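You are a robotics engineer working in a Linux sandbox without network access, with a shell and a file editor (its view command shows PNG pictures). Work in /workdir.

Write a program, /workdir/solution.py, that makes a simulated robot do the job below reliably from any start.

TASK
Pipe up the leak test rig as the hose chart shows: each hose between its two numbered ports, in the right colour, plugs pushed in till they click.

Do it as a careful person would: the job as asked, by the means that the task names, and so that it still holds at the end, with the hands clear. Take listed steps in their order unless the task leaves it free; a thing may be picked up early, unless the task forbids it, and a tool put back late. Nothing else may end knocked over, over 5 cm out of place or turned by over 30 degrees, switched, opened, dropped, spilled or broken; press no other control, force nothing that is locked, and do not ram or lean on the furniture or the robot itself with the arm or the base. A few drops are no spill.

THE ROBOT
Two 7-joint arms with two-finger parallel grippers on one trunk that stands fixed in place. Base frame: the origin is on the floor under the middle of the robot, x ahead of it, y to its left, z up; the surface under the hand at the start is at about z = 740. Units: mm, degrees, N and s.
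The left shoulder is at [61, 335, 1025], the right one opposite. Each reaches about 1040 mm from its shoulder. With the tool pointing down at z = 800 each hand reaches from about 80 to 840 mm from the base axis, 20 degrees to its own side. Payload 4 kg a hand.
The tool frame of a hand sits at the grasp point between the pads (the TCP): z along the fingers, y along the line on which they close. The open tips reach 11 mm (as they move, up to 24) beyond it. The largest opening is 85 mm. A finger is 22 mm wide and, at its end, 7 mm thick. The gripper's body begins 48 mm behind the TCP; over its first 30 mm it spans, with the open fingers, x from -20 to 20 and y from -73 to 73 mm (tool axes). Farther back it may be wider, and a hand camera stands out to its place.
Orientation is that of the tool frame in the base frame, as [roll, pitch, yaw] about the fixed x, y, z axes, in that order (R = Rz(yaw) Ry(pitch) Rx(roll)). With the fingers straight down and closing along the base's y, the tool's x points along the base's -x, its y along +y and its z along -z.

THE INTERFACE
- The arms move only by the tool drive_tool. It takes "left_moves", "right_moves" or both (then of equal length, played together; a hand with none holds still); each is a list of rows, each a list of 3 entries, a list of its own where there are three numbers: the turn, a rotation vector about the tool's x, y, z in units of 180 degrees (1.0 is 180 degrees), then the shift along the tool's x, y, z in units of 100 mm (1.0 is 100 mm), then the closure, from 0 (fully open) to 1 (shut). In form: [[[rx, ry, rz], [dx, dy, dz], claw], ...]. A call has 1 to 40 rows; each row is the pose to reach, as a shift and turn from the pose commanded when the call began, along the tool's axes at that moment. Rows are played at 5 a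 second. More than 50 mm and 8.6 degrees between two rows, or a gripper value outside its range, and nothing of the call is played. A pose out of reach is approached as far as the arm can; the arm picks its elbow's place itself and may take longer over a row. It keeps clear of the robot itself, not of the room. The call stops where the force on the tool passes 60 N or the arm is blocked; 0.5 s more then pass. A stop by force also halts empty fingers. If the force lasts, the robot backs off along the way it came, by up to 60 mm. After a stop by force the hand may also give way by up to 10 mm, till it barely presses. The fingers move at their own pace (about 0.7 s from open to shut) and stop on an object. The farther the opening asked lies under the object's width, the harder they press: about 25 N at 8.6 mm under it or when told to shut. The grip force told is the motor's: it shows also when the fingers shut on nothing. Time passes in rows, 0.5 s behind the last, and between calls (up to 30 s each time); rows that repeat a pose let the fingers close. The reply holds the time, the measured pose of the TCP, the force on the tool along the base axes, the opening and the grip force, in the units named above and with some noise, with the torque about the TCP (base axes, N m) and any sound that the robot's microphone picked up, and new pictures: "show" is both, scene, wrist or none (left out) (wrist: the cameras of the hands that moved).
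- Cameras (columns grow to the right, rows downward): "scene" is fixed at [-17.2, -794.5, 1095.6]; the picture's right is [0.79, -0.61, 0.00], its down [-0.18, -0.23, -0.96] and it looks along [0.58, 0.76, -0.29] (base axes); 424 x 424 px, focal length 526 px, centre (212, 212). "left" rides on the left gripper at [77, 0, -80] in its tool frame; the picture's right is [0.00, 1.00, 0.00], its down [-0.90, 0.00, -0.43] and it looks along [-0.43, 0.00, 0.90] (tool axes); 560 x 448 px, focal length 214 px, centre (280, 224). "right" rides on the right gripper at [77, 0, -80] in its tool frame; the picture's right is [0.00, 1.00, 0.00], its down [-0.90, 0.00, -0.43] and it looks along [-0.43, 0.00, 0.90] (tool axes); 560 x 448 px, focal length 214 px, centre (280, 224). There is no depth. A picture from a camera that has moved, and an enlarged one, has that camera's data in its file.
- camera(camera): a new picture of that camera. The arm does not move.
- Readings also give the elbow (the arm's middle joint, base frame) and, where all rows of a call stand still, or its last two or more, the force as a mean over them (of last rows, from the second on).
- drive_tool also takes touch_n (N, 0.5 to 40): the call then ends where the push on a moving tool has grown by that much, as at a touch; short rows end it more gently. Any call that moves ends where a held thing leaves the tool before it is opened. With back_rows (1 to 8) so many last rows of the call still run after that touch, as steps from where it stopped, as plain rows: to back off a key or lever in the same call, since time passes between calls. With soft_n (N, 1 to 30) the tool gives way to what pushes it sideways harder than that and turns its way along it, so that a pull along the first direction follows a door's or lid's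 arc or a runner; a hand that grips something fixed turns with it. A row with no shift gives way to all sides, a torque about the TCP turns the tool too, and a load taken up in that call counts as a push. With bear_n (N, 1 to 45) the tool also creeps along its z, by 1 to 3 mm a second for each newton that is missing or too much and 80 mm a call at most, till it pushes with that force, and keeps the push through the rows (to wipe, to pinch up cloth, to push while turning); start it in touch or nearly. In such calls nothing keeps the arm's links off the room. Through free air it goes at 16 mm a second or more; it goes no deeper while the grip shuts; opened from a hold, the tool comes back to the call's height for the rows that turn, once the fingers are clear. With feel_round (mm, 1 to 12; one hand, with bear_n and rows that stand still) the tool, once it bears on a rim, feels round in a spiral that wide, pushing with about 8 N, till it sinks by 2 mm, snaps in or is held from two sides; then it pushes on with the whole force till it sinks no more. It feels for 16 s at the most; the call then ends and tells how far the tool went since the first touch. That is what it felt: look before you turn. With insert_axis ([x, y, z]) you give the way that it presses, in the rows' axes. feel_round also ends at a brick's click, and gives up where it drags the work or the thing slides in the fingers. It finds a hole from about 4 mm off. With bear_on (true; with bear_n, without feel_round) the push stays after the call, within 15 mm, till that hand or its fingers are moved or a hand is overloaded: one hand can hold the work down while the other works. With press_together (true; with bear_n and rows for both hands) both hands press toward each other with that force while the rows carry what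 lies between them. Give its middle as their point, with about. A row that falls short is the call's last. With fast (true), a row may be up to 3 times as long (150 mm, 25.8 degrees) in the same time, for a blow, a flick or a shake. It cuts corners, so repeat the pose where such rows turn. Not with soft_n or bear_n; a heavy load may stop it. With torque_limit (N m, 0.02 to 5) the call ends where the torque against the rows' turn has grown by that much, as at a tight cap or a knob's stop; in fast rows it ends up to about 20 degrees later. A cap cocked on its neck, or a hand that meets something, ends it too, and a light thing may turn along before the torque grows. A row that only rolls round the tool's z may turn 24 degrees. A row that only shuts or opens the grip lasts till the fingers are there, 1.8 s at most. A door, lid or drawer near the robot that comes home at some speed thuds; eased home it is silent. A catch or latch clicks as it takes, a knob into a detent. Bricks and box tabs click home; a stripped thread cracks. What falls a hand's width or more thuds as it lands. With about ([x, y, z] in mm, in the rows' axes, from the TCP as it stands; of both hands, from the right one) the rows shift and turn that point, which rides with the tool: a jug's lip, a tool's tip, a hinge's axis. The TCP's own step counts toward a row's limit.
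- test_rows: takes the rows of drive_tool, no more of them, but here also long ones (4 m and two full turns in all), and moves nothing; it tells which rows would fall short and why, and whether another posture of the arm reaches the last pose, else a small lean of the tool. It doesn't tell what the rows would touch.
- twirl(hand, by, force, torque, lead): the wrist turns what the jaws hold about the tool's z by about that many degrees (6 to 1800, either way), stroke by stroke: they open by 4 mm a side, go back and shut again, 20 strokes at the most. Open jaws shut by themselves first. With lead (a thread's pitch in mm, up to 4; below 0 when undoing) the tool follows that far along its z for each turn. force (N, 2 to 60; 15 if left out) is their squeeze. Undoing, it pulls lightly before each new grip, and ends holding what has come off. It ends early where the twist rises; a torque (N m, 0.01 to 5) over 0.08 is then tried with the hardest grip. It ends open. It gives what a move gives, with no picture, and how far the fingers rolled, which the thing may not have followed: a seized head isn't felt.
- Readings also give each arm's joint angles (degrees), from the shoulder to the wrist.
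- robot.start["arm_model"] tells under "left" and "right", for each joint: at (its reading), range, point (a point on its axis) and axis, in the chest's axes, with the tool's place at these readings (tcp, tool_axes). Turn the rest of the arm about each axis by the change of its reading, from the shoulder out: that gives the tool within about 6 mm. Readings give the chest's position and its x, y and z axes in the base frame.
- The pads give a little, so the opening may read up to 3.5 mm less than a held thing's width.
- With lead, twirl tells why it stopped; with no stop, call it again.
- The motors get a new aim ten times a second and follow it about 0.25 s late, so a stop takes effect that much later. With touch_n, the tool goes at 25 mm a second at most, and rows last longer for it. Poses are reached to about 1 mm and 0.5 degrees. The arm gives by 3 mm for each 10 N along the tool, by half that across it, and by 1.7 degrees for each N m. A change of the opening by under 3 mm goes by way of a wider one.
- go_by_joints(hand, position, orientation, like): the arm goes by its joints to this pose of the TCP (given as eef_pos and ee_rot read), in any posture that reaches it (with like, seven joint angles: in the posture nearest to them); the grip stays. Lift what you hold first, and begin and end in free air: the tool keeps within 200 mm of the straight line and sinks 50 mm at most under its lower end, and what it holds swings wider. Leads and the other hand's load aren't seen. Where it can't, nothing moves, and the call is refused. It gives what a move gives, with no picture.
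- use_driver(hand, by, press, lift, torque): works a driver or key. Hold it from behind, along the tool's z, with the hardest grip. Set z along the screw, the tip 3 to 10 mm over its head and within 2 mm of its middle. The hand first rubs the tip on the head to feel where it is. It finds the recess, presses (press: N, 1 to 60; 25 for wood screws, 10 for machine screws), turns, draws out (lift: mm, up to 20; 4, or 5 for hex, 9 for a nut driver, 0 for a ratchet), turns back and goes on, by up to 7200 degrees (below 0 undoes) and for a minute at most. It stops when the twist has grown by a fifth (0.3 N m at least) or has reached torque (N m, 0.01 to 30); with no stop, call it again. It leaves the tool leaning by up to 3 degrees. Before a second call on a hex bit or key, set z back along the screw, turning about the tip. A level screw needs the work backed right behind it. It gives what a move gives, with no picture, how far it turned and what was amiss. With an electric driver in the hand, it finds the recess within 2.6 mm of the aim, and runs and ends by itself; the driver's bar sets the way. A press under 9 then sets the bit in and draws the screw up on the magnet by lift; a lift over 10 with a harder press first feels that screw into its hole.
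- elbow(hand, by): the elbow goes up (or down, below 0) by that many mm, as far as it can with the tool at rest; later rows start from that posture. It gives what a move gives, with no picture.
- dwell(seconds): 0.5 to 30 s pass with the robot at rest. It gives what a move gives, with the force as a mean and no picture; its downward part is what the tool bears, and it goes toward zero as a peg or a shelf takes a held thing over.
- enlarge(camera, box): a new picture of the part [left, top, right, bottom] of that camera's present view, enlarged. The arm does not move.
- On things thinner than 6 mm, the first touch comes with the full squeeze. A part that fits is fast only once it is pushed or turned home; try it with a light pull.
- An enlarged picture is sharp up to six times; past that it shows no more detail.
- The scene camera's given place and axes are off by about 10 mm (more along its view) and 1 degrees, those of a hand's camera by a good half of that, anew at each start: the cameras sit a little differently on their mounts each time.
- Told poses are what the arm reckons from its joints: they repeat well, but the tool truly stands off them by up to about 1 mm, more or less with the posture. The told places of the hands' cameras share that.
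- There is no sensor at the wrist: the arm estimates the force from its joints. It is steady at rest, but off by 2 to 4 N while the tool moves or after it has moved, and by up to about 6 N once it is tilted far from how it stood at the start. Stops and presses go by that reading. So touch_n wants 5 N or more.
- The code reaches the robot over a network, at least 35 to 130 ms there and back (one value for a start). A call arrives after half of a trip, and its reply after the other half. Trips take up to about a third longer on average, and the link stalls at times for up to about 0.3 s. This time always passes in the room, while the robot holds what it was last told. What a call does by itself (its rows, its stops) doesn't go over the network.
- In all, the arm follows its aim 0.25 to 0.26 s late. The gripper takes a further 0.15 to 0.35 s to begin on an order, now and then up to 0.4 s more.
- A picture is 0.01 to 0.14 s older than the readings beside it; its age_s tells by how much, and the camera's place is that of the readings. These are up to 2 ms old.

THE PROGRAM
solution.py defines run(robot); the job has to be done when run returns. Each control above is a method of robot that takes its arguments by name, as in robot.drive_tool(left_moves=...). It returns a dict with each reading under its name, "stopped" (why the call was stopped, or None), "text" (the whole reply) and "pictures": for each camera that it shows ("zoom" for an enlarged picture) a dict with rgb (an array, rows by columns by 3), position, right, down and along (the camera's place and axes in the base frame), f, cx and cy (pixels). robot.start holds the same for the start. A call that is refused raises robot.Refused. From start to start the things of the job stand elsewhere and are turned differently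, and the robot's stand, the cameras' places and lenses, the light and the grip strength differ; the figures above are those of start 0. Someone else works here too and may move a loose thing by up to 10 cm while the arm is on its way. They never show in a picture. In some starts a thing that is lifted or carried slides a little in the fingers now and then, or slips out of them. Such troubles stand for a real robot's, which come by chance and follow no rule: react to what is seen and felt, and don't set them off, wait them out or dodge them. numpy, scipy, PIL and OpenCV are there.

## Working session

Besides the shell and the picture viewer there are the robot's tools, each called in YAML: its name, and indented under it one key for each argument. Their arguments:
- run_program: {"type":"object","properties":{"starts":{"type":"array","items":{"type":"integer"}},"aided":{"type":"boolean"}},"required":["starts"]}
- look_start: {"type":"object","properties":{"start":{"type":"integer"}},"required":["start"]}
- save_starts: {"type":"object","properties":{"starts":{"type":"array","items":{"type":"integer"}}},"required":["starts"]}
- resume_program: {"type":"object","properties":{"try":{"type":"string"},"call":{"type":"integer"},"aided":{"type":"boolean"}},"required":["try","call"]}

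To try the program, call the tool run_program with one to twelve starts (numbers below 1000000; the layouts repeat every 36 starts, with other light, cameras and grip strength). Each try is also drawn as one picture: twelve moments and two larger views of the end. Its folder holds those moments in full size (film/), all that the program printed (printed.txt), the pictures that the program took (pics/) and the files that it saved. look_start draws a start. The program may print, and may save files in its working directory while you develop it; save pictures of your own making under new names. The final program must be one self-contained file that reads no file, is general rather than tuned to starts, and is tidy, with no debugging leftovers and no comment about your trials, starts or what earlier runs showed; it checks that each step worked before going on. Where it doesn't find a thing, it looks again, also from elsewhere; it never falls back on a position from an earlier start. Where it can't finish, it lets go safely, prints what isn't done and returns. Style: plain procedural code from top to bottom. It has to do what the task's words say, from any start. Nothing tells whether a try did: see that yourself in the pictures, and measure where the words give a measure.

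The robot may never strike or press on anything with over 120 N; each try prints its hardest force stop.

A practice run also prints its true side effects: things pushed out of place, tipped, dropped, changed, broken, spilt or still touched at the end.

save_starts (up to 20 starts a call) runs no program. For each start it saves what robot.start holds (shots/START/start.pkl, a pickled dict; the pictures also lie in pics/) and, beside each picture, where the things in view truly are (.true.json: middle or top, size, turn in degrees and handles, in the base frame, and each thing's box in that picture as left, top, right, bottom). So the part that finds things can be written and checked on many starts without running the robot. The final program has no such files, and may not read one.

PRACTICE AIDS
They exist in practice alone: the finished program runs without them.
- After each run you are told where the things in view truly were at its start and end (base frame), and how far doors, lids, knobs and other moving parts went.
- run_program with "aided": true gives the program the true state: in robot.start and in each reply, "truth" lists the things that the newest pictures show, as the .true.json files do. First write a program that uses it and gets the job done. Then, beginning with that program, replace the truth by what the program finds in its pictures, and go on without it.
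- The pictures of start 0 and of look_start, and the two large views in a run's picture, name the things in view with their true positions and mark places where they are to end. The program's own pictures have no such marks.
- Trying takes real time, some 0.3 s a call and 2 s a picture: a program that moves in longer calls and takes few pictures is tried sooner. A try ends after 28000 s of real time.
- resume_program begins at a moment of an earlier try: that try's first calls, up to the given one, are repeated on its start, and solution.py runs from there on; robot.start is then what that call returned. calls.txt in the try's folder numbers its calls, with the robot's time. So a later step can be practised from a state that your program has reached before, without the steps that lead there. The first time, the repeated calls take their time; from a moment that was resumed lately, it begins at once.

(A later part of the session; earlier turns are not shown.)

run_program:
  starts: [178,179,180,182,183,184,185,186,187,188,189,190]

```text
start 178: the program ran to its end; ended at 848 s after 684 calls; force stops 0; side effects: none; picture: runs/031_start178/film.png
truly, at the start (base frame, mm): yellow hose middle [489.0, 271.0, 744.0]; yellow hose plug middle [600.0, 297.0, 748.0], turned -89.0 degrees; yellow hose plug middle [601.0, 251.0, 748.0], turned -88.0 degrees; yellow hose middle [451.0, 98.0, 744.0]; yellow hose plug middle [561.0, 127.0, 748.0], turned -87.0 degrees; yellow hose plug middle [564.0, 81.0, 748.0], turned -87.0 degrees; blue hose middle [362.0, 173.0, 744.0]; blue hose plug middle [472.0, 203.0, 748.0], turned -86.0 degrees; blue hose plug middle [475.0, 157.0, 748.0], turned -86.0 degrees; blue hose middle [460.0, -28.0,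 744.0]; blue hose plug middle [564.0, 19.0, 748.0], turned -78.0 degrees; blue hose plug middle [574.0, -26.0, 748.0], turned -78.0 degrees; blue hose middle [458.0, -204.0, 744.0]; blue hose plug middle [562.0, -158.0, 748.0], turned -78.0 degrees; blue hose plug middle [571.0, -203.0, 748.0], turned -78.0 degrees; red hose middle [465.0, -105.0, 744.0]
truly, at the end (base frame, mm): yellow hose middle [520.0, 239.0, 756.0]; yellow hose plug middle [630.0, 283.0, 770.0], turned -90.0 degrees; yellow hose plug middle [630.0, 194.0, 770.0], turned -90.0 degrees; yellow hose middle [520.0, 196.0, 758.0]; yellow hose plug middle [630.0, 240.0, 770.0], turned -89.0 degrees; yellow hose plug middle [630.0, 152.0, 770.0], turned -91.0 degrees; blue hose middle [520.0, 18.0, 758.0]; blue hose plug middle [630.0, 62.0, 770.0], turned -90.0 degrees; blue hose plug middle [630.0, -27.0, 770.0], turned -90.0 degrees; blue hose middle [527.0, 20.0, 756.0]; blue hose plug middle [630.0, 109.0, 770.0], turned -89.0 degrees; blue hose plug middle [630.0, -68.0, 770.0], turned -90.0 degrees; blue hose middle [522.0, -49.0, 761.0]; blue hose plug middle [630.0, 15.0, 770.0], turned -90.0 degrees; blue hose plug middle [630.0, -115.0, 770.0], turned -90.0 degrees; red hose middle [522.0, -314.0, 760.0]
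All hoses are plugged in as the chart shows.

start 179: the program ran to its end; ended at 912 s after 719 calls; force stops 0; side effects: none; picture: runs/031_start179/film.png
truly, at the start (base frame, mm): yellow hose middle [488.0, 368.0, 744.0]; yellow hose plug middle [599.0, 340.0, 748.0], turned -116.0 degrees; yellow hose plug middle [579.0, 299.0, 748.0], turned -116.0 degrees; yellow hose middle [532.0, 111.0, 744.0]; yellow hose plug middle [645.0, 129.0, 748.0], turned -92.0 degrees; yellow hose plug middle [643.0, 84.0, 748.0], turned -93.0 degrees; blue hose middle [456.0, 164.0, 744.0]; blue hose plug middle [548.0, 230.0, 748.0], turned -66.0 degrees; blue hose plug middle [567.0, 188.0, 748.0], turned -66.0 degrees; blue hose middle [469.0, -2.0, 746.0]; blue hose plug middle [578.0, 30.0, 749.0], turned 119.0 degrees; blue hose plug middle [556.0, 71.0, 749.0], turned 118.0 degrees; blue hose middle [465.0, -172.0, 744.0]; blue hose plug middle [578.0, -183.0, 748.0], turned -107.0 degrees; blue hose plug middle [565.0, -227.0, 748.0], turned -107.0 degrees; red hose middle [529.0, -82.0, 744.0]
truly, at the end (base frame, mm): yellow hose middle [570.0, 238.0, 757.0]; yellow hose plug middle [680.0, 283.0, 770.0], turned -90.0 degrees; yellow hose plug middle [680.0, 194.0, 770.0], turned -90.0 degrees; yellow hose middle [569.0, 196.0, 759.0]; yellow hose plug middle [680.0, 241.0, 770.0], turned -90.0 degrees; yellow hose plug middle [680.0, 152.0, 770.0], turned -90.0 degrees; blue hose middle [577.0, 21.0, 757.0]; blue hose plug middle [680.0, 109.0, 770.0], turned -89.0 degrees; blue hose plug middle [680.0, -68.0, 770.0], turned -91.0 degrees; blue hose middle [570.0, 18.0, 760.0]; blue hose plug middle [680.0, -26.0, 770.0],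 turned 90.0 degrees; blue hose plug middle [680.0, 63.0, 770.0], turned 90.0 degrees; blue hose middle [572.0, -49.0, 761.0]; blue hose plug middle [680.0, 16.0, 770.0], turned -90.0 degrees; blue hose plug middle [680.0, -115.0, 770.0], turned -90.0 degrees; red hose middle [572.0, -314.0, 760.0]
All hoses are plugged in as the chart shows.

start 180: the program ran to its end; ended at 960 s after 749 calls; force stops 0; side effects: none; picture: runs/031_start180/film.png
truly, at the start (base frame, mm): yellow hose middle [440.0, 382.0, 744.0]; yellow hose plug middle [546.0, 341.0, 748.0], turned -123.0 degrees; yellow hose plug middle [521.0, 302.0, 748.0], turned -123.0 degrees; yellow hose middle [321.0, 102.0, 746.0]; yellow hose plug middle [436.0, 103.0, 749.0], turned -100.0 degrees; yellow hose plug middle [422.0, 50.0, 749.0], turned -105.0 degrees; blue hose middle [411.0, 194.0, 744.0]; blue hose plug middle [520.0, 225.0, 748.0], turned -86.0 degrees; blue hose plug middle [524.0, 179.0, 748.0], turned -86.0 degrees; blue hose middle [418.0, 66.0, 744.0]; blue hose plug middle [525.0, 30.0, 748.0], turned -121.0 degrees; blue hose plug middle [503.0, -10.0, 748.0], turned -120.0 degrees; blue hose middle [400.0, -171.0, 744.0]; blue hose plug middle [514.0, -157.0, 748.0], turned -94.0 degrees; blue hose plug middle [509.0, -202.0, 748.0], turned -94.0 degrees; red hose middle [437.0, -87.0, 744.0]
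truly, at the end (base frame, mm): yellow hose middle [470.0, 239.0, 757.0]; yellow hose plug middle [580.0, 283.0, 770.0], turned -90.0 degrees; yellow hose plug middle [580.0, 194.0, 770.0], turned -90.0 degrees; yellow hose middle [470.0, 196.0, 763.0]; yellow hose plug middle [580.0, 152.0, 770.0], turned 90.0 degrees; yellow hose plug middle [580.0, 241.0, 770.0], turned 90.0 degrees; blue hose middle [477.0, 21.0, 756.0]; blue hose plug middle [580.0, 109.0, 770.0], turned -89.0 degrees; blue hose plug middle [580.0, -68.0, 770.0], turned -91.0 degrees; blue hose middle [472.0, -49.0, 762.0]; blue hose plug middle [580.0, 16.0, 770.0], turned -90.0 degrees; blue hose plug middle [580.0, -115.0, 770.0], turned -91.0 degrees; blue hose middle [470.0, 18.0, 759.0]; blue hose plug middle [580.0, 63.0, 770.0], turned -90.0 degrees; blue hose plug middle [580.0, -26.0, 770.0], turned -90.0 degrees; red hose middle [472.0, -314.0, 761.0]
All hoses are plugged in as the chart shows.

start 182: the program ran to its end; ended at 943 s after 757 calls; force stops 0; side effects: none; picture: runs/031_start182/film.png
truly, at the start (base frame, mm): yellow hose middle [474.0, 404.0, 744.0]; yellow hose plug middle [587.0, 393.0, 748.0], turned -107.0 degrees; yellow hose plug middle [574.0, 349.0, 748.0], turned -107.0 degrees; yellow hose middle [471.0, 192.0, 744.0]; yellow hose plug middle [585.0, 200.0, 748.0], turned -98.0 degrees; yellow hose plug middle [579.0, 154.0, 748.0], turned -98.0 degrees; blue hose middle [558.0, 189.0, 746.0]; blue hose plug middle [662.0, 212.0, 748.0], turned -77.0 degrees; blue hose plug middle [672.0, 167.0, 748.0], turned -77.0 degrees; blue hose middle [533.0, 75.0, 744.0]; blue hose plug middle [643.0, 103.0, 748.0], turned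 -87.0 degrees; blue hose plug middle [645.0, 57.0, 748.0], turned -87.0 degrees; blue hose middle [561.0, -55.0, 751.0]; blue hose plug middle [656.0, 2.0, 749.0], turned -67.0 degrees; blue hose plug middle [664.0, -12.0, 748.0], turned -59.0 degrees; red hose middle [587.0, -56.0, 744.0]
truly, at the end (base frame, mm): yellow hose middle [620.0, 338.0, 757.0]; yellow hose plug middle [730.0, 383.0, 770.0], turned -90.0 degrees; yellow hose plug middle [730.0, 294.0, 770.0], turned -90.0 degrees; yellow hose middle [620.0, 297.0, 759.0]; yellow hose plug middle [730.0, 341.0, 770.0], turned -90.0 degrees; yellow hose plug middle [730.0, 252.0, 770.0], turned -90.0 degrees; blue hose middle [622.0, 135.0, 759.0]; blue hose plug middle [730.0, 162.0, 770.0], turned -90.0 degrees; blue hose plug middle [730.0, 74.0, 770.0], turned -90.0 degrees; blue hose middle [627.0, 121.0, 756.0]; blue hose plug middle [730.0, 209.0, 770.0], turned -89.0 degrees; blue hose plug middle [730.0, 32.0, 770.0], turned -91.0 degrees; blue hose middle [622.0, 51.0, 761.0]; blue hose plug middle [730.0, 116.0, 770.0], turned -90.0 degrees; blue hose plug middle [730.0, -15.0, 770.0], turned -91.0 degrees; red hose middle [623.0, -125.0, 756.0]
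All hoses are plugged in as the chart shows.

start 183: the program ran to its end; ended at 940 s after 721 calls; force stops 0; side effects: none; picture: runs/031_start183/film.png
truly, at the start (base frame, mm): yellow hose middle [437.0, 313.0, 744.0]; yellow hose plug middle [537.0, 367.0, 748.0], turned -73.0 degrees; yellow hose plug middle [550.0, 323.0, 748.0], turned -73.0 degrees; yellow hose middle [485.0, 76.0, 746.0]; yellow hose plug middle [553.0, 169.0, 748.0], turned -47.0 degrees; yellow hose plug middle [587.0, 126.0, 748.0], turned -52.0 degrees; blue hose middle [522.0, 247.0, 744.0]; blue hose plug middle [634.0, 269.0, 748.0], turned -90.0 degrees; blue hose plug middle [633.0, 223.0, 748.0], turned -90.0 degrees; blue hose middle [444.0, 45.0, 748.0]; blue hose plug middle [559.0, 65.0, 748.0], turned -93.0 degrees; blue hose plug middle [551.0, 1.0, 748.0], turned -100.0 degrees; blue hose middle [522.0, -112.0, 744.0]; blue hose plug middle [634.0, -133.0, 748.0], turned -112.0 degrees; blue hose plug middle [616.0, -176.0, 748.0], turned -112.0 degrees; red hose middle [546.0, -86.0, 751.0]
truly, at the end (base frame, mm): yellow hose middle [570.0, 289.0, 757.0]; yellow hose plug middle [680.0, 333.0, 770.0], turned -90.0 degrees; yellow hose plug middle [680.0, 244.0, 770.0], turned -90.0 degrees; yellow hose middle [570.0, 246.0, 759.0]; yellow hose plug middle [680.0, 291.0, 770.0], turned -90.0 degrees; yellow hose plug middle [680.0, 202.0, 770.0], turned -90.0 degrees; blue hose middle [577.0, 71.0, 756.0]; blue hose plug middle [680.0, 159.0, 770.0], turned -89.0 degrees; blue hose plug middle [680.0, -18.0, 770.0], turned -91.0 degrees; blue hose middle [572.0, 0.0, 762.0]; blue hose plug middle [680.0, 66.0, 770.0], turned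 -90.0 degrees; blue hose plug middle [680.0, -65.0, 770.0], turned -91.0 degrees; blue hose middle [570.0, 68.0, 759.0]; blue hose plug middle [680.0, 113.0, 770.0], turned -90.0 degrees; blue hose plug middle [680.0, 24.0, 770.0], turned -90.0 degrees; red hose middle [572.0, -265.0, 765.0]
All hoses are plugged in as the chart shows.

start 184: the program ran to its end; ended at 974 s after 739 calls; force stops 0; side effects: none; picture: runs/031_start184/film.png
truly, at the start (base frame, mm): yellow hose middle [516.0, 349.0, 747.0]; yellow hose plug middle [568.0, 453.0, 748.0], turned -39.0 degrees; yellow hose plug middle [614.0, 408.0, 748.0], turned -46.0 degrees; yellow hose middle [482.0, 262.0, 744.0]; yellow hose plug middle [593.0, 290.0, 748.0], turned -87.0 degrees; yellow hose plug middle [595.0, 244.0, 748.0], turned -87.0 degrees; blue hose middle [502.0, 289.0, 748.0]; blue hose plug middle [600.0, 339.0, 748.0], turned 123.0 degrees; blue hose plug middle [606.0, 311.0, 751.0], turned 94.0 degrees; blue hose middle [511.0, 163.0, 744.0]; blue hose plug middle [625.0, 157.0, 748.0], turned -105.0 degrees; blue hose plug middle [613.0, 112.0, 748.0], turned -105.0 degrees; blue hose middle [473.0, -80.0, 744.0]; blue hose plug middle [569.0, -19.0, 748.0], turned -69.0 degrees; blue hose plug middle [585.0, -61.0, 748.0], turned -69.0 degrees; red hose middle [512.0, 44.0, 744.0]
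truly, at the end (base frame, mm): yellow hose middle [570.0, 346.0, 758.0]; yellow hose plug middle [680.0, 390.0, 770.0], turned -90.0 degrees; yellow hose plug middle [680.0, 302.0, 770.0], turned -90.0 degrees; yellow hose middle [570.0, 388.0, 756.0]; yellow hose plug middle [680.0, 432.0, 770.0], turned -90.0 degrees; yellow hose plug middle [680.0, 344.0, 770.0], turned -90.0 degrees; blue hose middle [570.0, 168.0, 757.0]; blue hose plug middle [680.0, 212.0, 770.0], turned -90.0 degrees; blue hose plug middle [680.0, 124.0, 770.0], turned -90.0 degrees; blue hose middle [577.0, 170.0, 755.0]; blue hose plug middle [680.0, 259.0, 770.0], turned -89.0 degrees; blue hose plug middle [680.0, 82.0, 770.0], turned -91.0 degrees; blue hose middle [572.0, 100.0, 761.0]; blue hose plug middle [680.0, 165.0, 770.0], turned -90.0 degrees; blue hose plug middle [680.0, 35.0, 770.0], turned -90.0 degrees; red hose middle [572.0, -164.0, 759.0]
All hoses are plugged in as the chart shows.

start 185: the program ran to its end; ended at 1030 s after 788 calls; force stops 0; side effects: none; picture: runs/031_start185/film.png
truly, at the start (base frame, mm): yellow hose middle [551.0, 516.0, 744.0]; yellow hose plug middle [663.0, 495.0, 748.0], turned -112.0 degrees; yellow hose plug middle [646.0, 452.0, 748.0], turned -112.0 degrees; yellow hose middle [523.0, 281.0, 744.0]; yellow hose plug middle [635.0, 260.0, 748.0], turned -112.0 degrees; yellow hose plug middle [618.0, 218.0, 748.0], turned -112.0 degrees; blue hose middle [443.0, 393.0, 744.0]; blue hose plug middle [551.0, 360.0, 748.0], turned -119.0 degrees; blue hose plug middle [529.0, 320.0, 748.0], turned -119.0 degrees; blue hose middle [459.0, 100.0, 744.0]; blue hose plug middle [557.0, 159.0, 748.0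], turned -71.0 degrees; blue hose plug middle [572.0, 116.0, 748.0], turned -70.0 degrees; blue hose middle [484.0, -16.0, 744.0]; blue hose plug middle [596.0, -36.0, 748.0], turned -112.0 degrees; blue hose plug middle [579.0, -78.0, 748.0], turned -112.0 degrees; red hose middle [536.0, 134.0, 747.0]
truly, at the end (base frame, mm): yellow hose middle [570.0, 388.0, 756.0]; yellow hose plug middle [680.0, 433.0, 770.0], turned -90.0 degrees; yellow hose plug middle [680.0, 344.0, 770.0], turned -90.0 degrees; yellow hose middle [570.0, 346.0, 759.0]; yellow hose plug middle [680.0, 391.0, 770.0], turned -90.0 degrees; yellow hose plug middle [680.0, 302.0, 770.0], turned -90.0 degrees; blue hose middle [572.0, 100.0, 764.0]; blue hose plug middle [680.0, 35.0, 770.0], turned 89.0 degrees; blue hose plug middle [680.0, 165.0, 770.0], turned 91.0 degrees; blue hose middle [577.0, 171.0, 756.0]; blue hose plug middle [680.0, 259.0, 770.0], turned -89.0 degrees; blue hose plug middle [680.0, 82.0, 770.0], turned -91.0 degrees; blue hose middle [570.0, 168.0, 758.0]; blue hose plug middle [680.0, 213.0, 770.0], turned -90.0 degrees; blue hose plug middle [680.0, 124.0, 770.0], turned -90.0 degrees; red hose middle [575.0, -79.0, 756.0]
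All hoses are plugged in as the chart shows.

start 186: the program ran to its end; ended at 953 s after 757 calls; force stops 0; side effects: none; picture: runs/031_start186/film.png
truly, at the start (base frame, mm): yellow hose middle [421.0, 379.0, 744.0]; yellow hose plug middle [535.0, 367.0, 748.0], turned -108.0 degrees; yellow hose plug middle [520.0, 323.0, 748.0], turned -108.0 degrees; yellow hose middle [452.0, 133.0, 744.0]; yellow hose plug middle [562.0, 163.0, 748.0], turned -87.0 degrees; yellow hose plug middle [565.0, 117.0, 748.0], turned -87.0 degrees; blue hose middle [488.0, 224.0, 744.0]; blue hose plug middle [598.0, 255.0, 748.0], turned -86.0 degrees; blue hose plug middle [601.0, 209.0, 748.0], turned -86.0 degrees; blue hose middle [455.0, 56.0, 744.0]; blue hose plug middle [568.0, 59.0, 748.0], turned -100.0 degrees; blue hose plug middle [560.0, 14.0, 748.0], turned -100.0 degrees; blue hose middle [455.0, -175.0, 744.0]; blue hose plug middle [557.0, -126.0, 748.0], turned -76.0 degrees; blue hose plug middle [568.0, -171.0, 748.0], turned -76.0 degrees; red hose middle [533.0, -6.0, 744.0]
truly, at the end (base frame, mm): yellow hose middle [570.0, 288.0, 757.0]; yellow hose plug middle [680.0, 332.0, 770.0], turned -90.0 degrees; yellow hose plug middle [680.0, 244.0, 770.0], turned -90.0 degrees; yellow hose middle [570.0, 246.0, 759.0]; yellow hose plug middle [680.0, 290.0, 770.0], turned -90.0 degrees; yellow hose plug middle [680.0, 202.0, 770.0], turned -91.0 degrees; blue hose middle [570.0, 68.0, 759.0]; blue hose plug middle [680.0, 112.0, 770.0], turned -90.0 degrees; blue hose plug middle [680.0, 24.0, 770.0], turned -91.0 degrees; blue hose middle [577.0, 71.0, 756.0]; blue hose plug middle [680.0, 159.0, 770.0],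 turned -89.0 degrees; blue hose plug middle [680.0, -18.0, 770.0], turned -91.0 degrees; blue hose middle [572.0, 1.0, 762.0]; blue hose plug middle [680.0, 65.0, 770.0], turned -90.0 degrees; blue hose plug middle [680.0, -65.0, 770.0], turned -91.0 degrees; red hose middle [577.0, -281.0, 761.0]
All hoses are plugged in as the chart shows.

start 187: the program ran to its end; ended at 834 s after 672 calls; force stops 0; side effects: none; picture: runs/031_start187/film.png
truly, at the start (base frame, mm): yellow hose middle [370.0, 255.0, 744.0]; yellow hose plug middle [483.0, 269.0, 748.0], turned -94.0 degrees; yellow hose plug middle [480.0, 223.0, 748.0], turned -94.0 degrees; yellow hose middle [368.0, 9.0, 744.0]; yellow hose plug middle [478.0, 39.0, 748.0], turned -86.0 degrees; yellow hose plug middle [481.0, -7.0, 748.0], turned -86.0 degrees; blue hose middle [453.0, 68.0, 744.0]; blue hose plug middle [559.0, 95.0, 748.0], turned -79.0 degrees; blue hose plug middle [567.0, 50.0, 748.0], turned -79.0 degrees; blue hose middle [456.0, -60.0, 744.0]; blue hose plug middle [568.0, -38.0, 748.0], turned -91.0 degrees; blue hose plug middle [567.0, -84.0, 748.0], turned -91.0 degrees; blue hose middle [377.0, -245.0, 744.0]; blue hose plug middle [488.0, -220.0, 748.0], turned -89.0 degrees; blue hose plug middle [489.0, -266.0, 748.0], turned -89.0 degrees; red hose middle [472.0, -156.0, 744.0]
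truly, at the end (base frame, mm): yellow hose middle [520.0, 188.0, 756.0]; yellow hose plug middle [630.0, 233.0, 770.0], turned -90.0 degrees; yellow hose plug middle [630.0, 144.0, 770.0], turned -90.0 degrees; yellow hose middle [520.0, 146.0, 758.0]; yellow hose plug middle [630.0, 191.0, 770.0], turned -90.0 degrees; yellow hose plug middle [630.0, 102.0, 770.0], turned -90.0 degrees; blue hose middle [521.0, -20.0, 757.0]; blue hose plug middle [630.0, 13.0, 770.0], turned -90.0 degrees; blue hose plug middle [630.0, -76.0, 769.0], turned -90.0 degrees; blue hose middle [527.0, -29.0, 755.0]; blue hose plug middle [630.0, 59.0, 770.0], turned -89.0 degrees; blue hose plug middle [630.0, -118.0, 770.0], turned -91.0 degrees; blue hose middle [522.0, -99.0, 759.0]; blue hose plug middle [630.0, -34.0, 770.0], turned -90.0 degrees; blue hose plug middle [630.0, -165.0, 770.0], turned -90.0 degrees; red hose middle [522.0, -320.0, 757.0]
All hoses are plugged in as the chart shows.

start 188: the program ran to its end; ended at 936 s after 712 calls; force stops 0; side effects: none; picture: runs/031_start188/film.png
truly, at the start (base frame, mm): yellow hose middle [572.0, 372.0, 744.0]; yellow hose plug middle [668.0, 436.0, 748.0], turned -69.0 degrees; yellow hose plug middle [689.0, 374.0, 748.0], turned -76.0 degrees; yellow hose middle [509.0, 209.0, 744.0]; yellow hose plug middle [623.0, 218.0, 748.0], turned -97.0 degrees; yellow hose plug middle [617.0, 173.0, 748.0], turned -97.0 degrees; blue hose middle [528.0, 344.0, 746.0]; blue hose plug middle [638.0, 385.0, 748.0], turned -82.0 degrees; blue hose plug middle [640.0, 302.0, 748.0], turned -98.0 degrees; blue hose middle [535.0, 122.0, 744.0]; blue hose plug middle [648.0, 114.0, 748.0],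 turned -106.0 degrees; blue hose plug middle [635.0, 70.0, 748.0], turned -106.0 degrees; blue hose middle [487.0, -82.0, 746.0]; blue hose plug middle [572.0, -150.0, 749.0], turned -136.0 degrees; blue hose plug middle [587.0, -126.0, 748.0], turned -107.0 degrees; red hose middle [598.0, -22.0, 744.0]
truly, at the end (base frame, mm): yellow hose middle [620.0, 339.0, 757.0]; yellow hose plug middle [730.0, 383.0, 770.0], turned -90.0 degrees; yellow hose plug middle [730.0, 294.0, 770.0], turned -90.0 degrees; yellow hose middle [620.0, 297.0, 759.0]; yellow hose plug middle [730.0, 341.0, 770.0], turned -90.0 degrees; yellow hose plug middle [730.0, 252.0, 770.0], turned -90.0 degrees; blue hose middle [620.0, 119.0, 759.0]; blue hose plug middle [730.0, 163.0, 770.0], turned -90.0 degrees; blue hose plug middle [730.0, 74.0, 770.0], turned -91.0 degrees; blue hose middle [627.0, 121.0, 756.0]; blue hose plug middle [730.0, 209.0, 770.0], turned -89.0 degrees; blue hose plug middle [730.0, 32.0, 770.0], turned -91.0 degrees; blue hose middle [622.0, 51.0, 762.0]; blue hose plug middle [730.0, 116.0, 770.0], turned -90.0 degrees; blue hose plug middle [730.0, -15.0, 770.0], turned -91.0 degrees; red hose middle [622.0, -214.0, 761.0]
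All hoses are plugged in as the chart shows.

start 189: the program ran to its end; ended at 1004 s after 763 calls; force stops 0; side effects: none; picture: runs/031_start189/film.png
truly, at the start (base frame, mm): yellow hose middle [549.0, 366.0, 746.0]; yellow hose plug middle [644.0, 427.0, 748.0], turned -69.0 degrees; yellow hose plug middle [660.0, 390.0, 748.0], turned -67.0 degrees; yellow hose middle [581.0, 212.0, 744.0]; yellow hose plug middle [691.0, 240.0, 748.0], turned -88.0 degrees; yellow hose plug middle [693.0, 194.0, 748.0], turned -88.0 degrees; blue hose middle [478.0, 314.0, 745.0]; blue hose plug middle [595.0, 325.0, 749.0], turned -98.0 degrees; blue hose plug middle [578.0, 252.0, 748.0], turned -109.0 degrees; blue hose middle [521.0, 138.0, 744.0]; blue hose plug middle [634.0, 133.0, 748.0], turned -104.0 degrees; blue hose plug middle [623.0, 89.0, 748.0], turned -104.0 degrees; blue hose middle [462.0, -89.0, 744.0]; blue hose plug middle [568.0, -48.0, 748.0], turned -81.0 degrees; blue hose plug middle [576.0, -93.0, 748.0], turned -81.0 degrees; red hose middle [539.0, -8.0, 744.0]
truly, at the end (base frame, mm): yellow hose middle [620.0, 296.0, 762.0]; yellow hose plug middle [730.0, 251.0, 769.0], turned 90.0 degrees; yellow hose plug middle [730.0, 340.0, 770.0], turned 90.0 degrees; yellow hose middle [620.0, 338.0, 756.0]; yellow hose plug middle [730.0, 382.0, 770.0], turned -90.0 degrees; yellow hose plug middle [730.0, 294.0, 770.0], turned -90.0 degrees; blue hose middle [622.0, 51.0, 760.0]; blue hose plug middle [730.0, 115.0, 770.0], turned -90.0 degrees; blue hose plug middle [730.0, -15.0, 770.0], turned -91.0 degrees; blue hose middle [627.0, 121.0, 755.0]; blue hose plug middle [730.0, 209.0, 770.0], turned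 -89.0 degrees; blue hose plug middle [730.0, 32.0, 770.0], turned -91.0 degrees; blue hose middle [620.0, 118.0, 758.0]; blue hose plug middle [730.0, 162.0, 770.0], turned -90.0 degrees; blue hose plug middle [730.0, 74.0, 770.0], turned -90.0 degrees; red hose middle [622.0, -171.0, 758.0]
All hoses are plugged in as the chart shows.

start 190: the program ran to its end; ended at 1108 s after 912 calls; force stops 0; side effects: none; picture: runs/031_start190/film.png
truly, at the start (base frame, mm): yellow hose middle [500.0, 389.0, 744.0]; yellow hose plug middle [605.0, 432.0, 748.0], turned -79.0 degrees; yellow hose plug middle [614.0, 387.0, 748.0], turned -79.0 degrees; yellow hose middle [472.0, 149.0, 744.0]; yellow hose plug middle [582.0, 167.0, 748.0], turned -91.0 degrees; yellow hose plug middle [584.0, 148.0, 748.0], turned -80.0 degrees; blue hose middle [537.0, 261.0, 744.0]; blue hose plug middle [644.0, 301.0, 748.0], turned -79.0 degrees; blue hose plug middle [648.0, 267.0, 748.0], turned -74.0 degrees; blue hose middle [538.0, 208.0, 746.0]; blue hose plug middle [651.0, 211.0, 748.0], turned -100.0 degrees; blue hose plug middle [645.0, 170.0, 748.0], turned -98.0 degrees; blue hose middle [551.0, -71.0, 744.0]; blue hose plug middle [665.0, -68.0, 748.0], turned -100.0 degrees; blue hose plug middle [657.0, -113.0, 748.0], turned -100.0 degrees; red hose middle [566.0, 28.0, 744.0]
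truly, at the end (base frame, mm): yellow hose middle [620.0, 339.0, 757.0]; yellow hose plug middle [729.0, 383.0, 770.0], turned -90.0 degrees; yellow hose plug middle [730.0, 294.0, 770.0], turned -90.0 degrees; yellow hose middle [619.0, 296.0, 762.0]; yellow hose plug middle [730.0, 252.0, 770.0], turned 89.0 degrees; yellow hose plug middle [729.0, 341.0, 770.0], turned 91.0 degrees; blue hose middle [622.0, 51.0, 762.0]; blue hose plug middle [730.0, 116.0, 770.0], turned -90.0 degrees; blue hose plug middle [730.0, -15.0, 770.0], turned -91.0 degrees; blue hose middle [627.0, 121.0, 756.0]; blue hose plug middle [730.0, 209.0, 770.0], turned -89.0 degrees; blue hose plug middle [730.0, 32.0, 770.0], turned -91.0 degrees; blue hose middle [620.0, 118.0, 759.0]; blue hose plug middle [730.0, 163.0, 770.0], turned -90.0 degrees; blue hose plug middle [730.0, 74.0, 770.0], turned -90.0 degrees; red hose middle [622.0, -213.0, 760.0]
All hoses are plugged in as the chart shows.
```

```bash
cd /workdir && cat t25.py && python3 t25.py 031; for d in runs/031_start*; do echo "== $d: $(grep -c PLUG_IN $d/say.txt) plug_in, $(grep -c '^.*PARK' $d/say.txt) park, $(grep -c LAY_OUT $d/say.txt) lay_out, $(grep -c LAY_OPEN $d/say.txt) lay_open, $(grep -c UNPLUG $d/say.txt) unplug, pushx $(grep -c 'push x' $d/say.txt), fail $(grep -c 'CARRY FAILED' $d/say.txt), notthere $(grep -c 'NOT THERE' $d/say.txt), thud $(grep -c thud $d/say.txt), short $(grep -c ' short ' $d/say.txt)"; done
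```

```text
"""final views of the reds: t25.py run"""
from offl import *
ims=[]
for r in sorted(glob.glob('runs/%03d_*'%int(sys.argv[1]))):
    f=sorted(glob.glob(r+'/*_scene.pkl'))[-1]; d=load(f)
    v=min(d['views'],key=lambda v:np.linalg.norm(camera_pose(v)[0]-on_bench(170,-230,265)))
    k=1.45; b,l=np.mgrid[-15:190:1/k,-40:-380:-1/k]
    im=sample(v['rgb'],project(v,on_bench(b[...,None],l[...,None],28)))
    im=np.clip(im[...,::-1]*125,0,255).astype('u1').copy()
    for p in range(9,16): cv2.putText(im,str(p+1),(int(k*(-40-lane_of(p)))+12,40),0,0.45,(255,255,255),1)
    cv2.putText(im,r[9:],(3,im.shape[0]-6),0,0.5,(255,255,255),1); ims.append(im)
    print(r[9:],'out',np.round([d['scene']['seated'][p]['out'] for p in sorted(d['scene']['seated'])],1), 'min margin',round(min(h['margin'] for h in d['scene']['hoses'])))
mont(ims,'v/m.png',3,1.0)
start178 out [ 1.4  1.6  1.4  1.2  1.4  1.3  1.2  1.7  1.4  1.1  1.4 -0.3  1.4  1.1  0.9  1.2] min margin 22
start179 out [ 1.3  1.7  1.4  1.3  0.9  1.3  1.3  1.6  1.8  1.4  1.2  0.1 -0.3  1.2  0.9  0.8] min margin 21
start180 out [ 1.6  2.2  1.9  2.   1.6  1.4  1.6  1.7  1.7  1.4  1.7 -0.3 -0.1  1.7  1.8  1.5] min margin 22
start182 out [ 1.   1.5  1.2  0.9  1.3  1.5  1.3  1.7  1.8  1.5  1.4 -0.4  1.5  1.4  1.2  1. ] min margin 19
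start183 out [ 1.2  1.6  1.2  1.1  1.1  1.2  1.2  1.4  1.5  1.2  0.9 -0.9 -0.9  0.8  0.7  1.1] min margin 20
start184 out [ 1.3  1.7  1.5  1.1  1.6  1.7  1.6  1.9  1.8  1.3  1.6  0.1 -0.4  1.7  1.6  1.8] min margin 20
start185 out [ 1.1  1.7  1.5  1.6  1.4  1.4  1.5  2.1  1.8  1.7 -1.8  0.1  0.2  1.6  1.6  0.2] min margin 23
start186 out [ 1.4  2.   1.7  1.3  1.4  1.1  1.1  1.5  1.3  1.1  1.3 -0.6 -0.2  0.6  0.  -0.9] min margin 21
start187 out [0.7 0.9 2.  0.3 1.6 1.6 1.1 2.1 1.7 1.4 1.2 0.2 0.1 0.9 1.  0.9] min margin 22
start188 out [ 2.1  2.6  2.1  2.3  1.8  1.6  1.8  1.6  1.8  1.2  1.4 -0.   0.2  1.4  1.7  1.2] min margin 20
start189 out [ 1.3  1.9  1.7  0.9  1.7  1.4  1.5  1.5  1.7  1.3  1.2 -0.3 -0.3  1.   0.9  0.5] min margin 21
start190 out [ 1.8 -0.4  1.9  0.9  1.6  1.7  1.2  1.5  1.7  1.1  1.8 -0.1  0.   1.4  0.7 -0.8] min margin 20
== runs/031_start178: 16 plug_in, 3 park, 0 lay_out, 0 lay_open, 0 unplug, pushx 0, fail 0, notthere 0, thud 0, short 2
== runs/031_start179: 16 plug_in, 4 park, 0 lay_out, 0 lay_open, 0 unplug, pushx 0, fail 0, notthere 0, thud 0, short 4
== runs/031_start180: 17 plug_in, 4 park, 1 lay_out, 0 lay_open, 0 unplug, pushx 0, fail 0, notthere 0, thud 0, short 0
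== runs/031_start182: 16 plug_in, 4 park, 0 lay_out, 0 lay_open, 0 unplug, pushx 0, fail 0, notthere 0, thud 0, short 3
== runs/031_start183: 16 plug_in, 3 park, 1 lay_out, 0 lay_open, 0 unplug, pushx 0, fail 0, notthere 0, thud 0, short 6
== runs/031_start184: 16 plug_in, 4 park, 1 lay_out, 0 lay_open, 0 unplug, pushx 0, fail 0, notthere 0, thud 0, short 22
== runs/031_start185: 17 plug_in, 5 park, 1 lay_out, 0 lay_open, 0 unplug, pushx 1, fail 0, notthere 0, thud 0, short 3
== runs/031_start186: 17 plug_in, 3 park, 0 lay_out, 0 lay_open, 0 unplug, pushx 8, fail 0, notthere 0, thud 0, short 1
== runs/031_start187: 16 plug_in, 2 park, 0 lay_out, 0 lay_open, 0 unplug, pushx 0, fail 0, notthere 0, thud 0, short 17
== runs/031_start188: 17 plug_in, 3 park, 1 lay_out, 0 lay_open, 0 unplug, pushx 0, fail 0, notthere 0, thud 0, short 2
== runs/031_start189: 16 plug_in, 4 park, 0 lay_out, 0 lay_open, 0 unplug, pushx 0, fail 0, notthere 0, thud 0, short 11
== runs/031_start190: 17 plug_in, 3 park, 1 lay_out, 0 lay_open, 0 unplug, pushx 0, fail 0, notthere 0, thud 0, short 3
```

View /workdir/v/m.png

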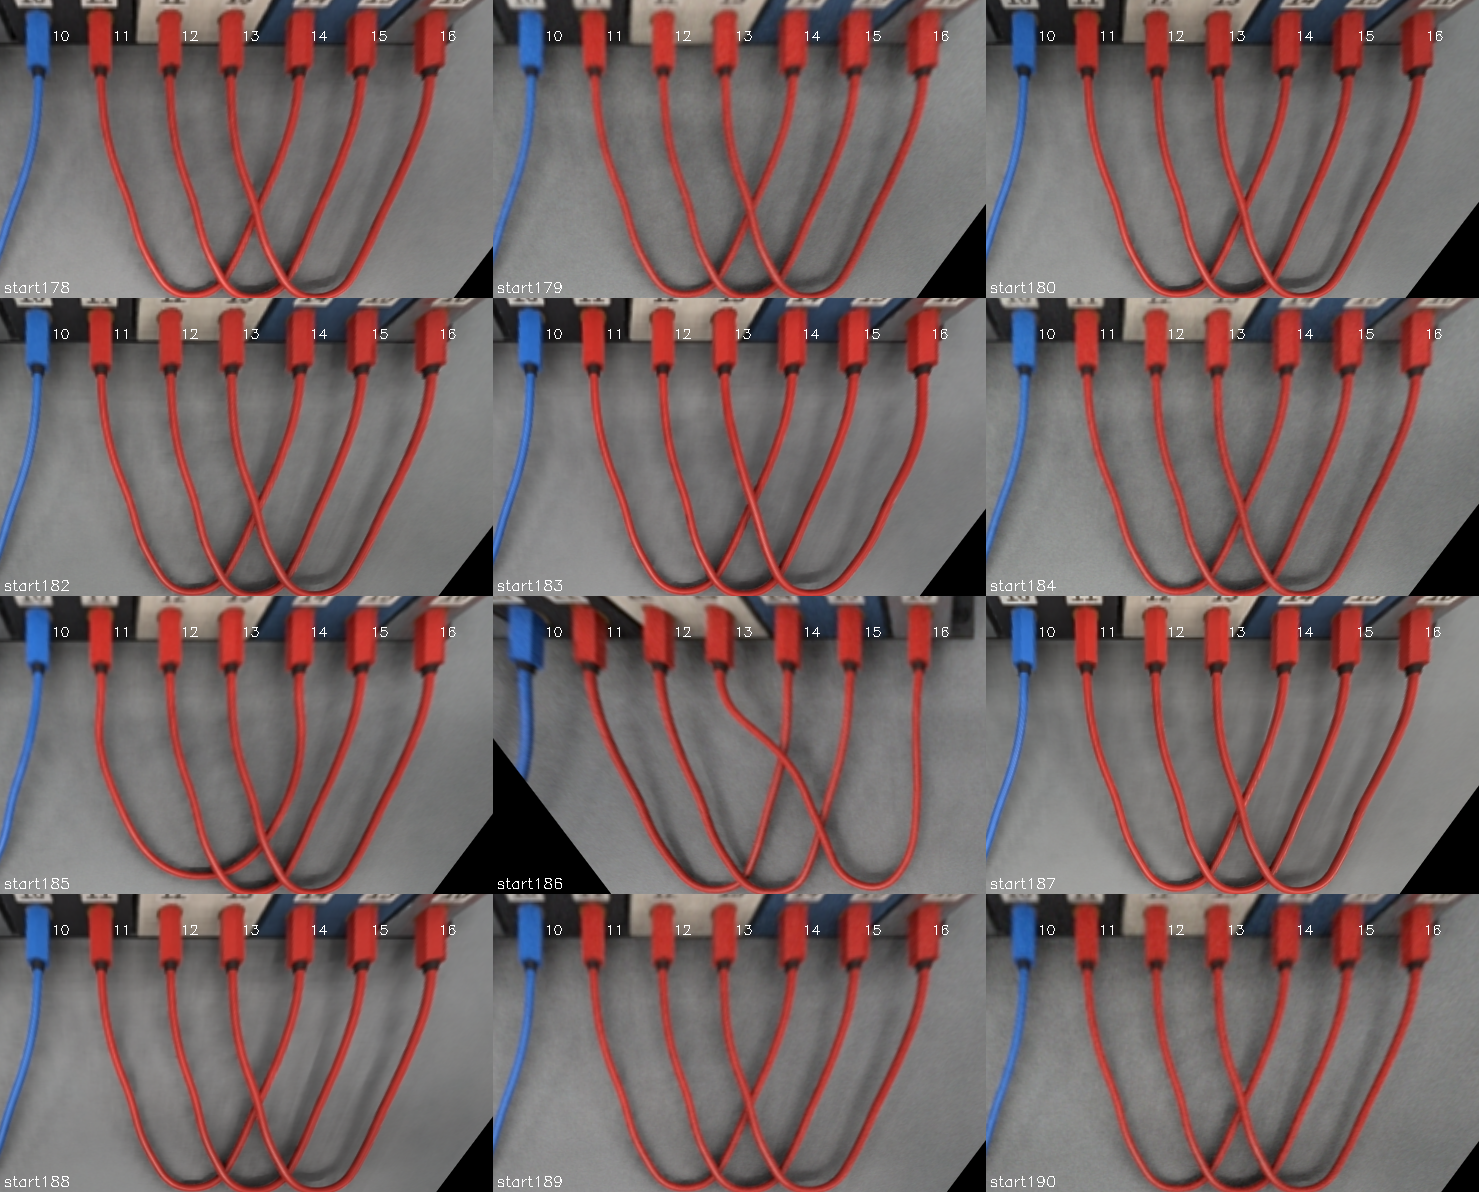

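```bash
cd /workdir && for s in 184 187 189; do echo "== $s"; grep -n ' short ' runs/031_start$s/say.txt | cut -c1-330 | head -8; done
```

```text
== 184
22:[120]    noreach left yaw -14 left hand would fall short: row 8, 9, 10, 11, 12, 13, 14, 15, 16 (row 8: joint 6, 7 at its end (1 is at the shoulder); short by 16.0 mm and 17.0 degre
23:[120]    noreach left yaw -14 left hand would fall short: row 8, 9, 10, 11, 12, 13, 14, 15, 16 (row 8: joint 6, 7 at its end (1 is at the shoulder); short by 8.0 mm and 12.0 degree
24:[120]    noreach left yaw 34 left hand would fall short: row 10, 11, 12, 13, 14, 15, 16, 17 (row 10: joint 7 at its end (1 is at the shoulder); short by 15.0 mm and 15.0 degrees; 
25:[120]    noreach left yaw -14 left hand would fall short: row 8, 9, 10, 11, 12, 13, 14, 15, 16, 17 (row 8: joint 7 at its end (1 is at the shoulder); short by 8.0 mm and 6.0 degree
26:[120]    noreach left yaw 34 left hand would fall short: row 11, 12, 13, 14, 15, 16, 17, 18 (row 11: joint 7 at its end (1 is at the shoulder); short by 32.0 mm and 21.0 degrees; 
27:[120]    noreach left yaw 2 left hand would fall short: row 9, 10, 11, 12, 13, 14, 15, 16, 17, 18 (row 9: joint 6, 7 at its end (1 is at the shoulder); short by 23.0 mm and 14.0 
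28:[120]    noreach left yaw -14 left hand would fall short: row 8, 9, 10, 11, 12, 13, 14, 15, 16 (row 8: joint 6, 7 at its end (1 is at the shoulder); short by 16.0 mm and 17.0 degre
29:[120]    noreach left yaw -14 left hand would fall short: row 8, 9, 10, 11, 12, 13, 14, 15, 16 (row 8: joint 6, 7 at its end (1 is at the shoulder); short by 8.0 mm and 12.0 degree
== 187
22:[135]   short {'left': ([30.0, 331.0, 47.0], [11.0, 0.5, 1.9], 1.5, [-2.0, 0.1, 0.5])} []
29:[172]   short {'left': ([29.0, 243.0, 48.0], [9.7, -0.0, 1.5], 1.2, [-2.9, 1.0, 0.9])} []
36:[219]   short {'left': ([31.0, 289.0, 47.0], [11.2, 0.2, 1.6], 1.4, [0.4, 0.3, 0.5])} []
43:[259]   short {'left': ([31.0, 200.0, 48.0], [10.9, 0.1, 1.2], 1.3, [-0.2, 0.9, 1.1])} []
47:[280]    noreach right yaw 84 right hand would fall short: row 7, 8, 9, 10, 11, 12 (row 7: joint 6, 7 at its end (1 is at the shoulder); short by 5.0 mm and 0.0 degrees; another po
58:[351]   short {'right': ([32.0, 158.0, 48.0], [12.3, -0.4, 1.4], 1.5, [-4.3, 0.4, -1.5])} []
65:[391]   short {'right': ([30.0, -20.0, 48.0], [10.8, -0.4, 1.9], 1.2, [-3.8, 1.7, 0.1])} []
72:[437]   short {'left': ([30.0, 111.0, 47.0], [10.4, 0.6, 1.8], 1.4, [-2.0, 0.1, -1.2])} []
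== 189
27:[155]    noreach left yaw -39 left hand would fall short: row 8, 9, 10, 11, 12, 13, 14 (row 8: joint 6, 7 at its end (1 is at the shoulder); short by 53.0 mm and 0.0 degrees; anoth
28:[155]    noreach left yaw -51 left hand would fall short: row 7, 8, 9, 10, 11, 12, 13, 14, 15 (row 7: joint 6, 7 at its end (1 is at the shoulder); short by 7.0 mm and 0.0 degrees;
29:[155]    noreach left yaw -39 left hand would fall short: row 8, 9, 10, 11, 12, 13, 14 (row 8: joint 6, 7 at its end (1 is at the shoulder); short by 53.0 mm and 0.0 degrees; anoth
30:[155]    noreach left yaw -51 left hand would fall short: row 7, 8, 9, 10, 11, 12, 13, 14, 15 (row 7: joint 6, 7 at its end (1 is at the shoulder); short by 7.0 mm and 0.0 degrees;
58:[359]   short {'left': ([29.0, 200.0, 49.0], [10.3, 0.2, 1.3], 1.5, [-1.7, -0.4, -1.5])} []
62:[375]    noreach right yaw 83 right hand would fall short: row 5, 6, 7, 8, 9, 10, 11, 12 (row 5: joint 7 at its end (1 is at the shoulder); short by 15.0 mm and 0.0 degrees; anothe
105:[695]    noreach right yaw 63 right hand would fall short: row 8, 9, 10, 11, 12, 13, 14, 15, 16, 17 (row 8: joint 6, 7 at its end (1 is at the shoulder); short by 34.0 mm and 0.0 d
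106:[695]    noreach right yaw 74 right hand would fall short: row 3, 4, 5, 6, 7, 8, 9, 10, 11, 12, 13, 14, 15, 16, 17 (row 3: joint 6, 7 at its end (1 is at the shoulder); short by 6.
```

```bash
cd /workdir && grep -n -B6 -A12 'push x' runs/031_start186/say.txt | cut -c1-200 | head -70; for s in 180 185 188 190; do echo "== $s"; grep -A1 -B1 -e '-> plug_in' runs/031_start$s/say.txt | cut -c1-200; done
```

```text
114-[774]   push S 1.2 F-1 
115-[788] 037_scene plugs 16 seated [1, 2, 3, 4, 5, 6, 7, 8, 9, 10, 11, 12, 14, 15] real 1408 cpu 104
116-[788]       r#12(out-0.1 1.20/0.66) r#15(out0.9 1.22/0.80) m47
117-[788] PLUG_IN r(228,-40,8 y-33 p1 1.28/0.79) -> 13
118-[803]   grip right [233. -37.   8.] iNone yaw -33 tilt 16 open 26 room 3.5 price 0.7 -> True 13.9
119-[816]   038_held shift [ 0.7 -1.   1.1] turn [-0.1  3.6] sup 0.93 w 13.9
120:[820]   push x 3.6 F0 
121-[821]   039_held shift [-0.1 -0.  -0.1] turn [0.1 0.9] sup 0.90 w 13.9
122:[825]   push x 4.3 F0 
123-[826]   040_held shift [-0.1  0.3 -0.1] turn [0.1 0.1] sup 0.90 w 13.9
124:[830]   push x 4.3 F-2 
125-[832]   041_held shift [0.1 0.  0.1] turn [0.1 0.3] sup 0.90 w 13.9
126:[835]   push x 13.2 F-2 
127-[836]   042_held shift [-0.   0.1  0. ] turn [0.  0.1] sup 0.88 w 13.9
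128:[840]   push x 13.4 F-1 
129-[841]   043_held shift [-0.1 -0.3 -0. ] turn [-0.1 -0.1] sup 0.90 w 13.9
130:[845]   push x 4.1 F1 
131-[846]   044_held shift [0.1 0.  0.1] turn [0.1 0.5] sup 0.90 w 13.9
132:[850]   push x 3.9 F-0 
133-[852]   045_held shift [-0.1 -0.2 -0.1] turn [0.  0.1] sup 0.90 w 13.9
134:[855]   push x 13.8 F-3 
135-[872] 046_scene plugs 16 seated [1, 2, 3, 4, 5, 6, 7, 8, 9, 10, 11, 12, 14, 15] real 1587 cpu 109
136-[872]       r(91,-191,12 y12 p-9 1.10/0.57) r(66,-299,9 y-19 p1 0.96/0.71) m72
137-[872] PLUG_IN r(91,-191,12 y12 p-9 1.10/0.57) -> 13
138-[885]   grip right [  94. -191.   12.] iNone yaw 13 tilt 13 open 20 room 3.6 price 4.4 -> True 13.9
139-[898]   047_held shift [ 0.3 -0.6  0.4] turn [2.5 1.4] sup 0.88 w 13.9
140-[902]   push S -0.4 F-3 
141-[916] 048_scene plugs 16 seated [1, 2, 3, 4, 5, 6, 7, 8, 9, 10, 11, 12, 13, 14, 15] real 1658 cpu 114
142-[916]       r#13(out1.4 1.21/0.75) r(67,-345,9 y-63 p1 1.25/0.77) m24
143-[916] PLUG_IN r(67,-345,9 y-63 p1 1.25/0.77) -> 16
144-[930]   grip right [  68. -342.    9.] iNone yaw -63 tilt 16 open 26 room 14.4 price 0.0 -> True 13.9
145-[934]   049_held shift [-0.4 -0.9 -0.4] turn [-0.1  1.1] sup 0.93 w 13.9
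146-[939]   push S 0.6 F-2 
== 180
[288] PLUG_IN y(229,76,9 y5 p3 1.43/0.73) -> 2
[288]   -> plug_in False
[288] LAY_OUT y(229,76,9 y5 p3 1.43/0.73) y(230,13,8 y-0 p-0 1.44/0.64) [289.0, 2.0]
== 185
[587] PLUG_IN b(233,332,9 y4 p3 1.56/0.86) -> 7
[587]   -> plug_in False
[587] LAY_OUT b(233,332,9 y4 p3 1.56/0.86) b(229,274,9 y0 p1 1.52/0.82) [64.0, 2.0]
== 188
[544] PLUG_IN b(174,-198,11 y-47 p-3 1.26/0.64) -> 7
[544]   -> plug_in False
[544] LAY_OUT b(160,-177,9 y-17 p2 1.27/0.69) b(174,-198,11 y-47 p-3 1.26/0.64) [64.0, 1.0]
== 190
[315] PLUG_IN y(165,115,10 y-1 p-1 1.16/0.54) -> 2
[315]   -> plug_in False
[315] LAY_OUT y(165,115,10 y-1 p-1 1.16/0.54) y(162,96,9 y10 p-1 1.18/0.44) [289.0, 1.0]
```

```bash
cd /workdir && cat t20.py && python3 t20.py 3 31:186:38:13 31:186:39:13 31:186:40:13 31:186:44:13 31:186:47:13 31:186:49:16
```

```text
"""held view with port: run:start:n:port"""
from offl import *
ims=[]
for f in sys.argv[2:]:
    r,s,n,k=f.split(':')
    d=load(f'runs/{int(r):03d}_start{s}/{int(n):03d}_held.pkl'); v=d['views'][0]; place,axes=v['tool']
    p=dict(d['after'],middle=place+axes@d['after']['middle'],nose=axes@d['after']['nose'])
    im=bgr(v); port=RIG['ports'][int(k)-1]
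    ax=plug_axes(p['nose'],np.cross(p['nose'],axes[:,1])); pts,_=outline_of(v,p,ax)
    def dot(q,c): cv2.circle(im,tuple((np.array(q)*16).astype(int)),24,c,-1,cv2.LINE_AA,4)
    for q in project(v,p['middle']+pts@ax.T): dot(q,(255,255,255))
    for a in np.radians(np.arange(0,360,20)): dot(project(v,port+RING*(np.cos(a)*RIG['left']+np.sin(a)*UP)),(0,255,0))
    dot(project(v,plug_points(p,30)),(255,0,255))
    px=ring_pixel(v,port,RIG['left'],4)
    if px is not None: dot(px,(0,0,255))
    im=rot(im).copy(); cv2.putText(im,f,(3,440),0,0.5,(255,255,255),1); ims.append(im)
    print(f,d['after']['middle'],d['after']['nose'],'ring',None if px is None else meet_plane(v,px,port,RIG['ahead'])-port,'port',port)
mont(ims,'v/m.png',int(sys.argv[1]),1.0)
31:186:38:13 [-7.73 -0.96 21.28] [-0.98 -0.    0.2 ] ring [-0.   -0.39  0.38] port [ 692.72 -197.88  770.86]
31:186:39:13 [-7.61 -0.97 21.33] [-0.98 -0.    0.18] ring [-0.   -0.27  0.13] port [ 692.72 -197.88  770.86]
31:186:40:13 [-7.46 -0.67 21.42] [-0.98  0.    0.18] ring [ 0.    0.06 -0.37] port [ 692.72 -197.88  770.86]
31:186:44:13 [-7.56 -0.83 21.18] [-0.99  0.    0.17] ring [-0.   -0.09  0.11] port [ 692.72 -197.88  770.86]
31:186:47:13 [-3.24 -0.8  25.77] [-0.97 -0.01  0.23] ring [-0.   -0.27  0.38] port [ 692.72 -197.88  770.86]
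31:186:49:16 [-2.44 -0.94 21.38] [-0.97 -0.    0.24] ring [-0.   -0.47  0.16] port [ 692.62 -333.88  770.86]
```

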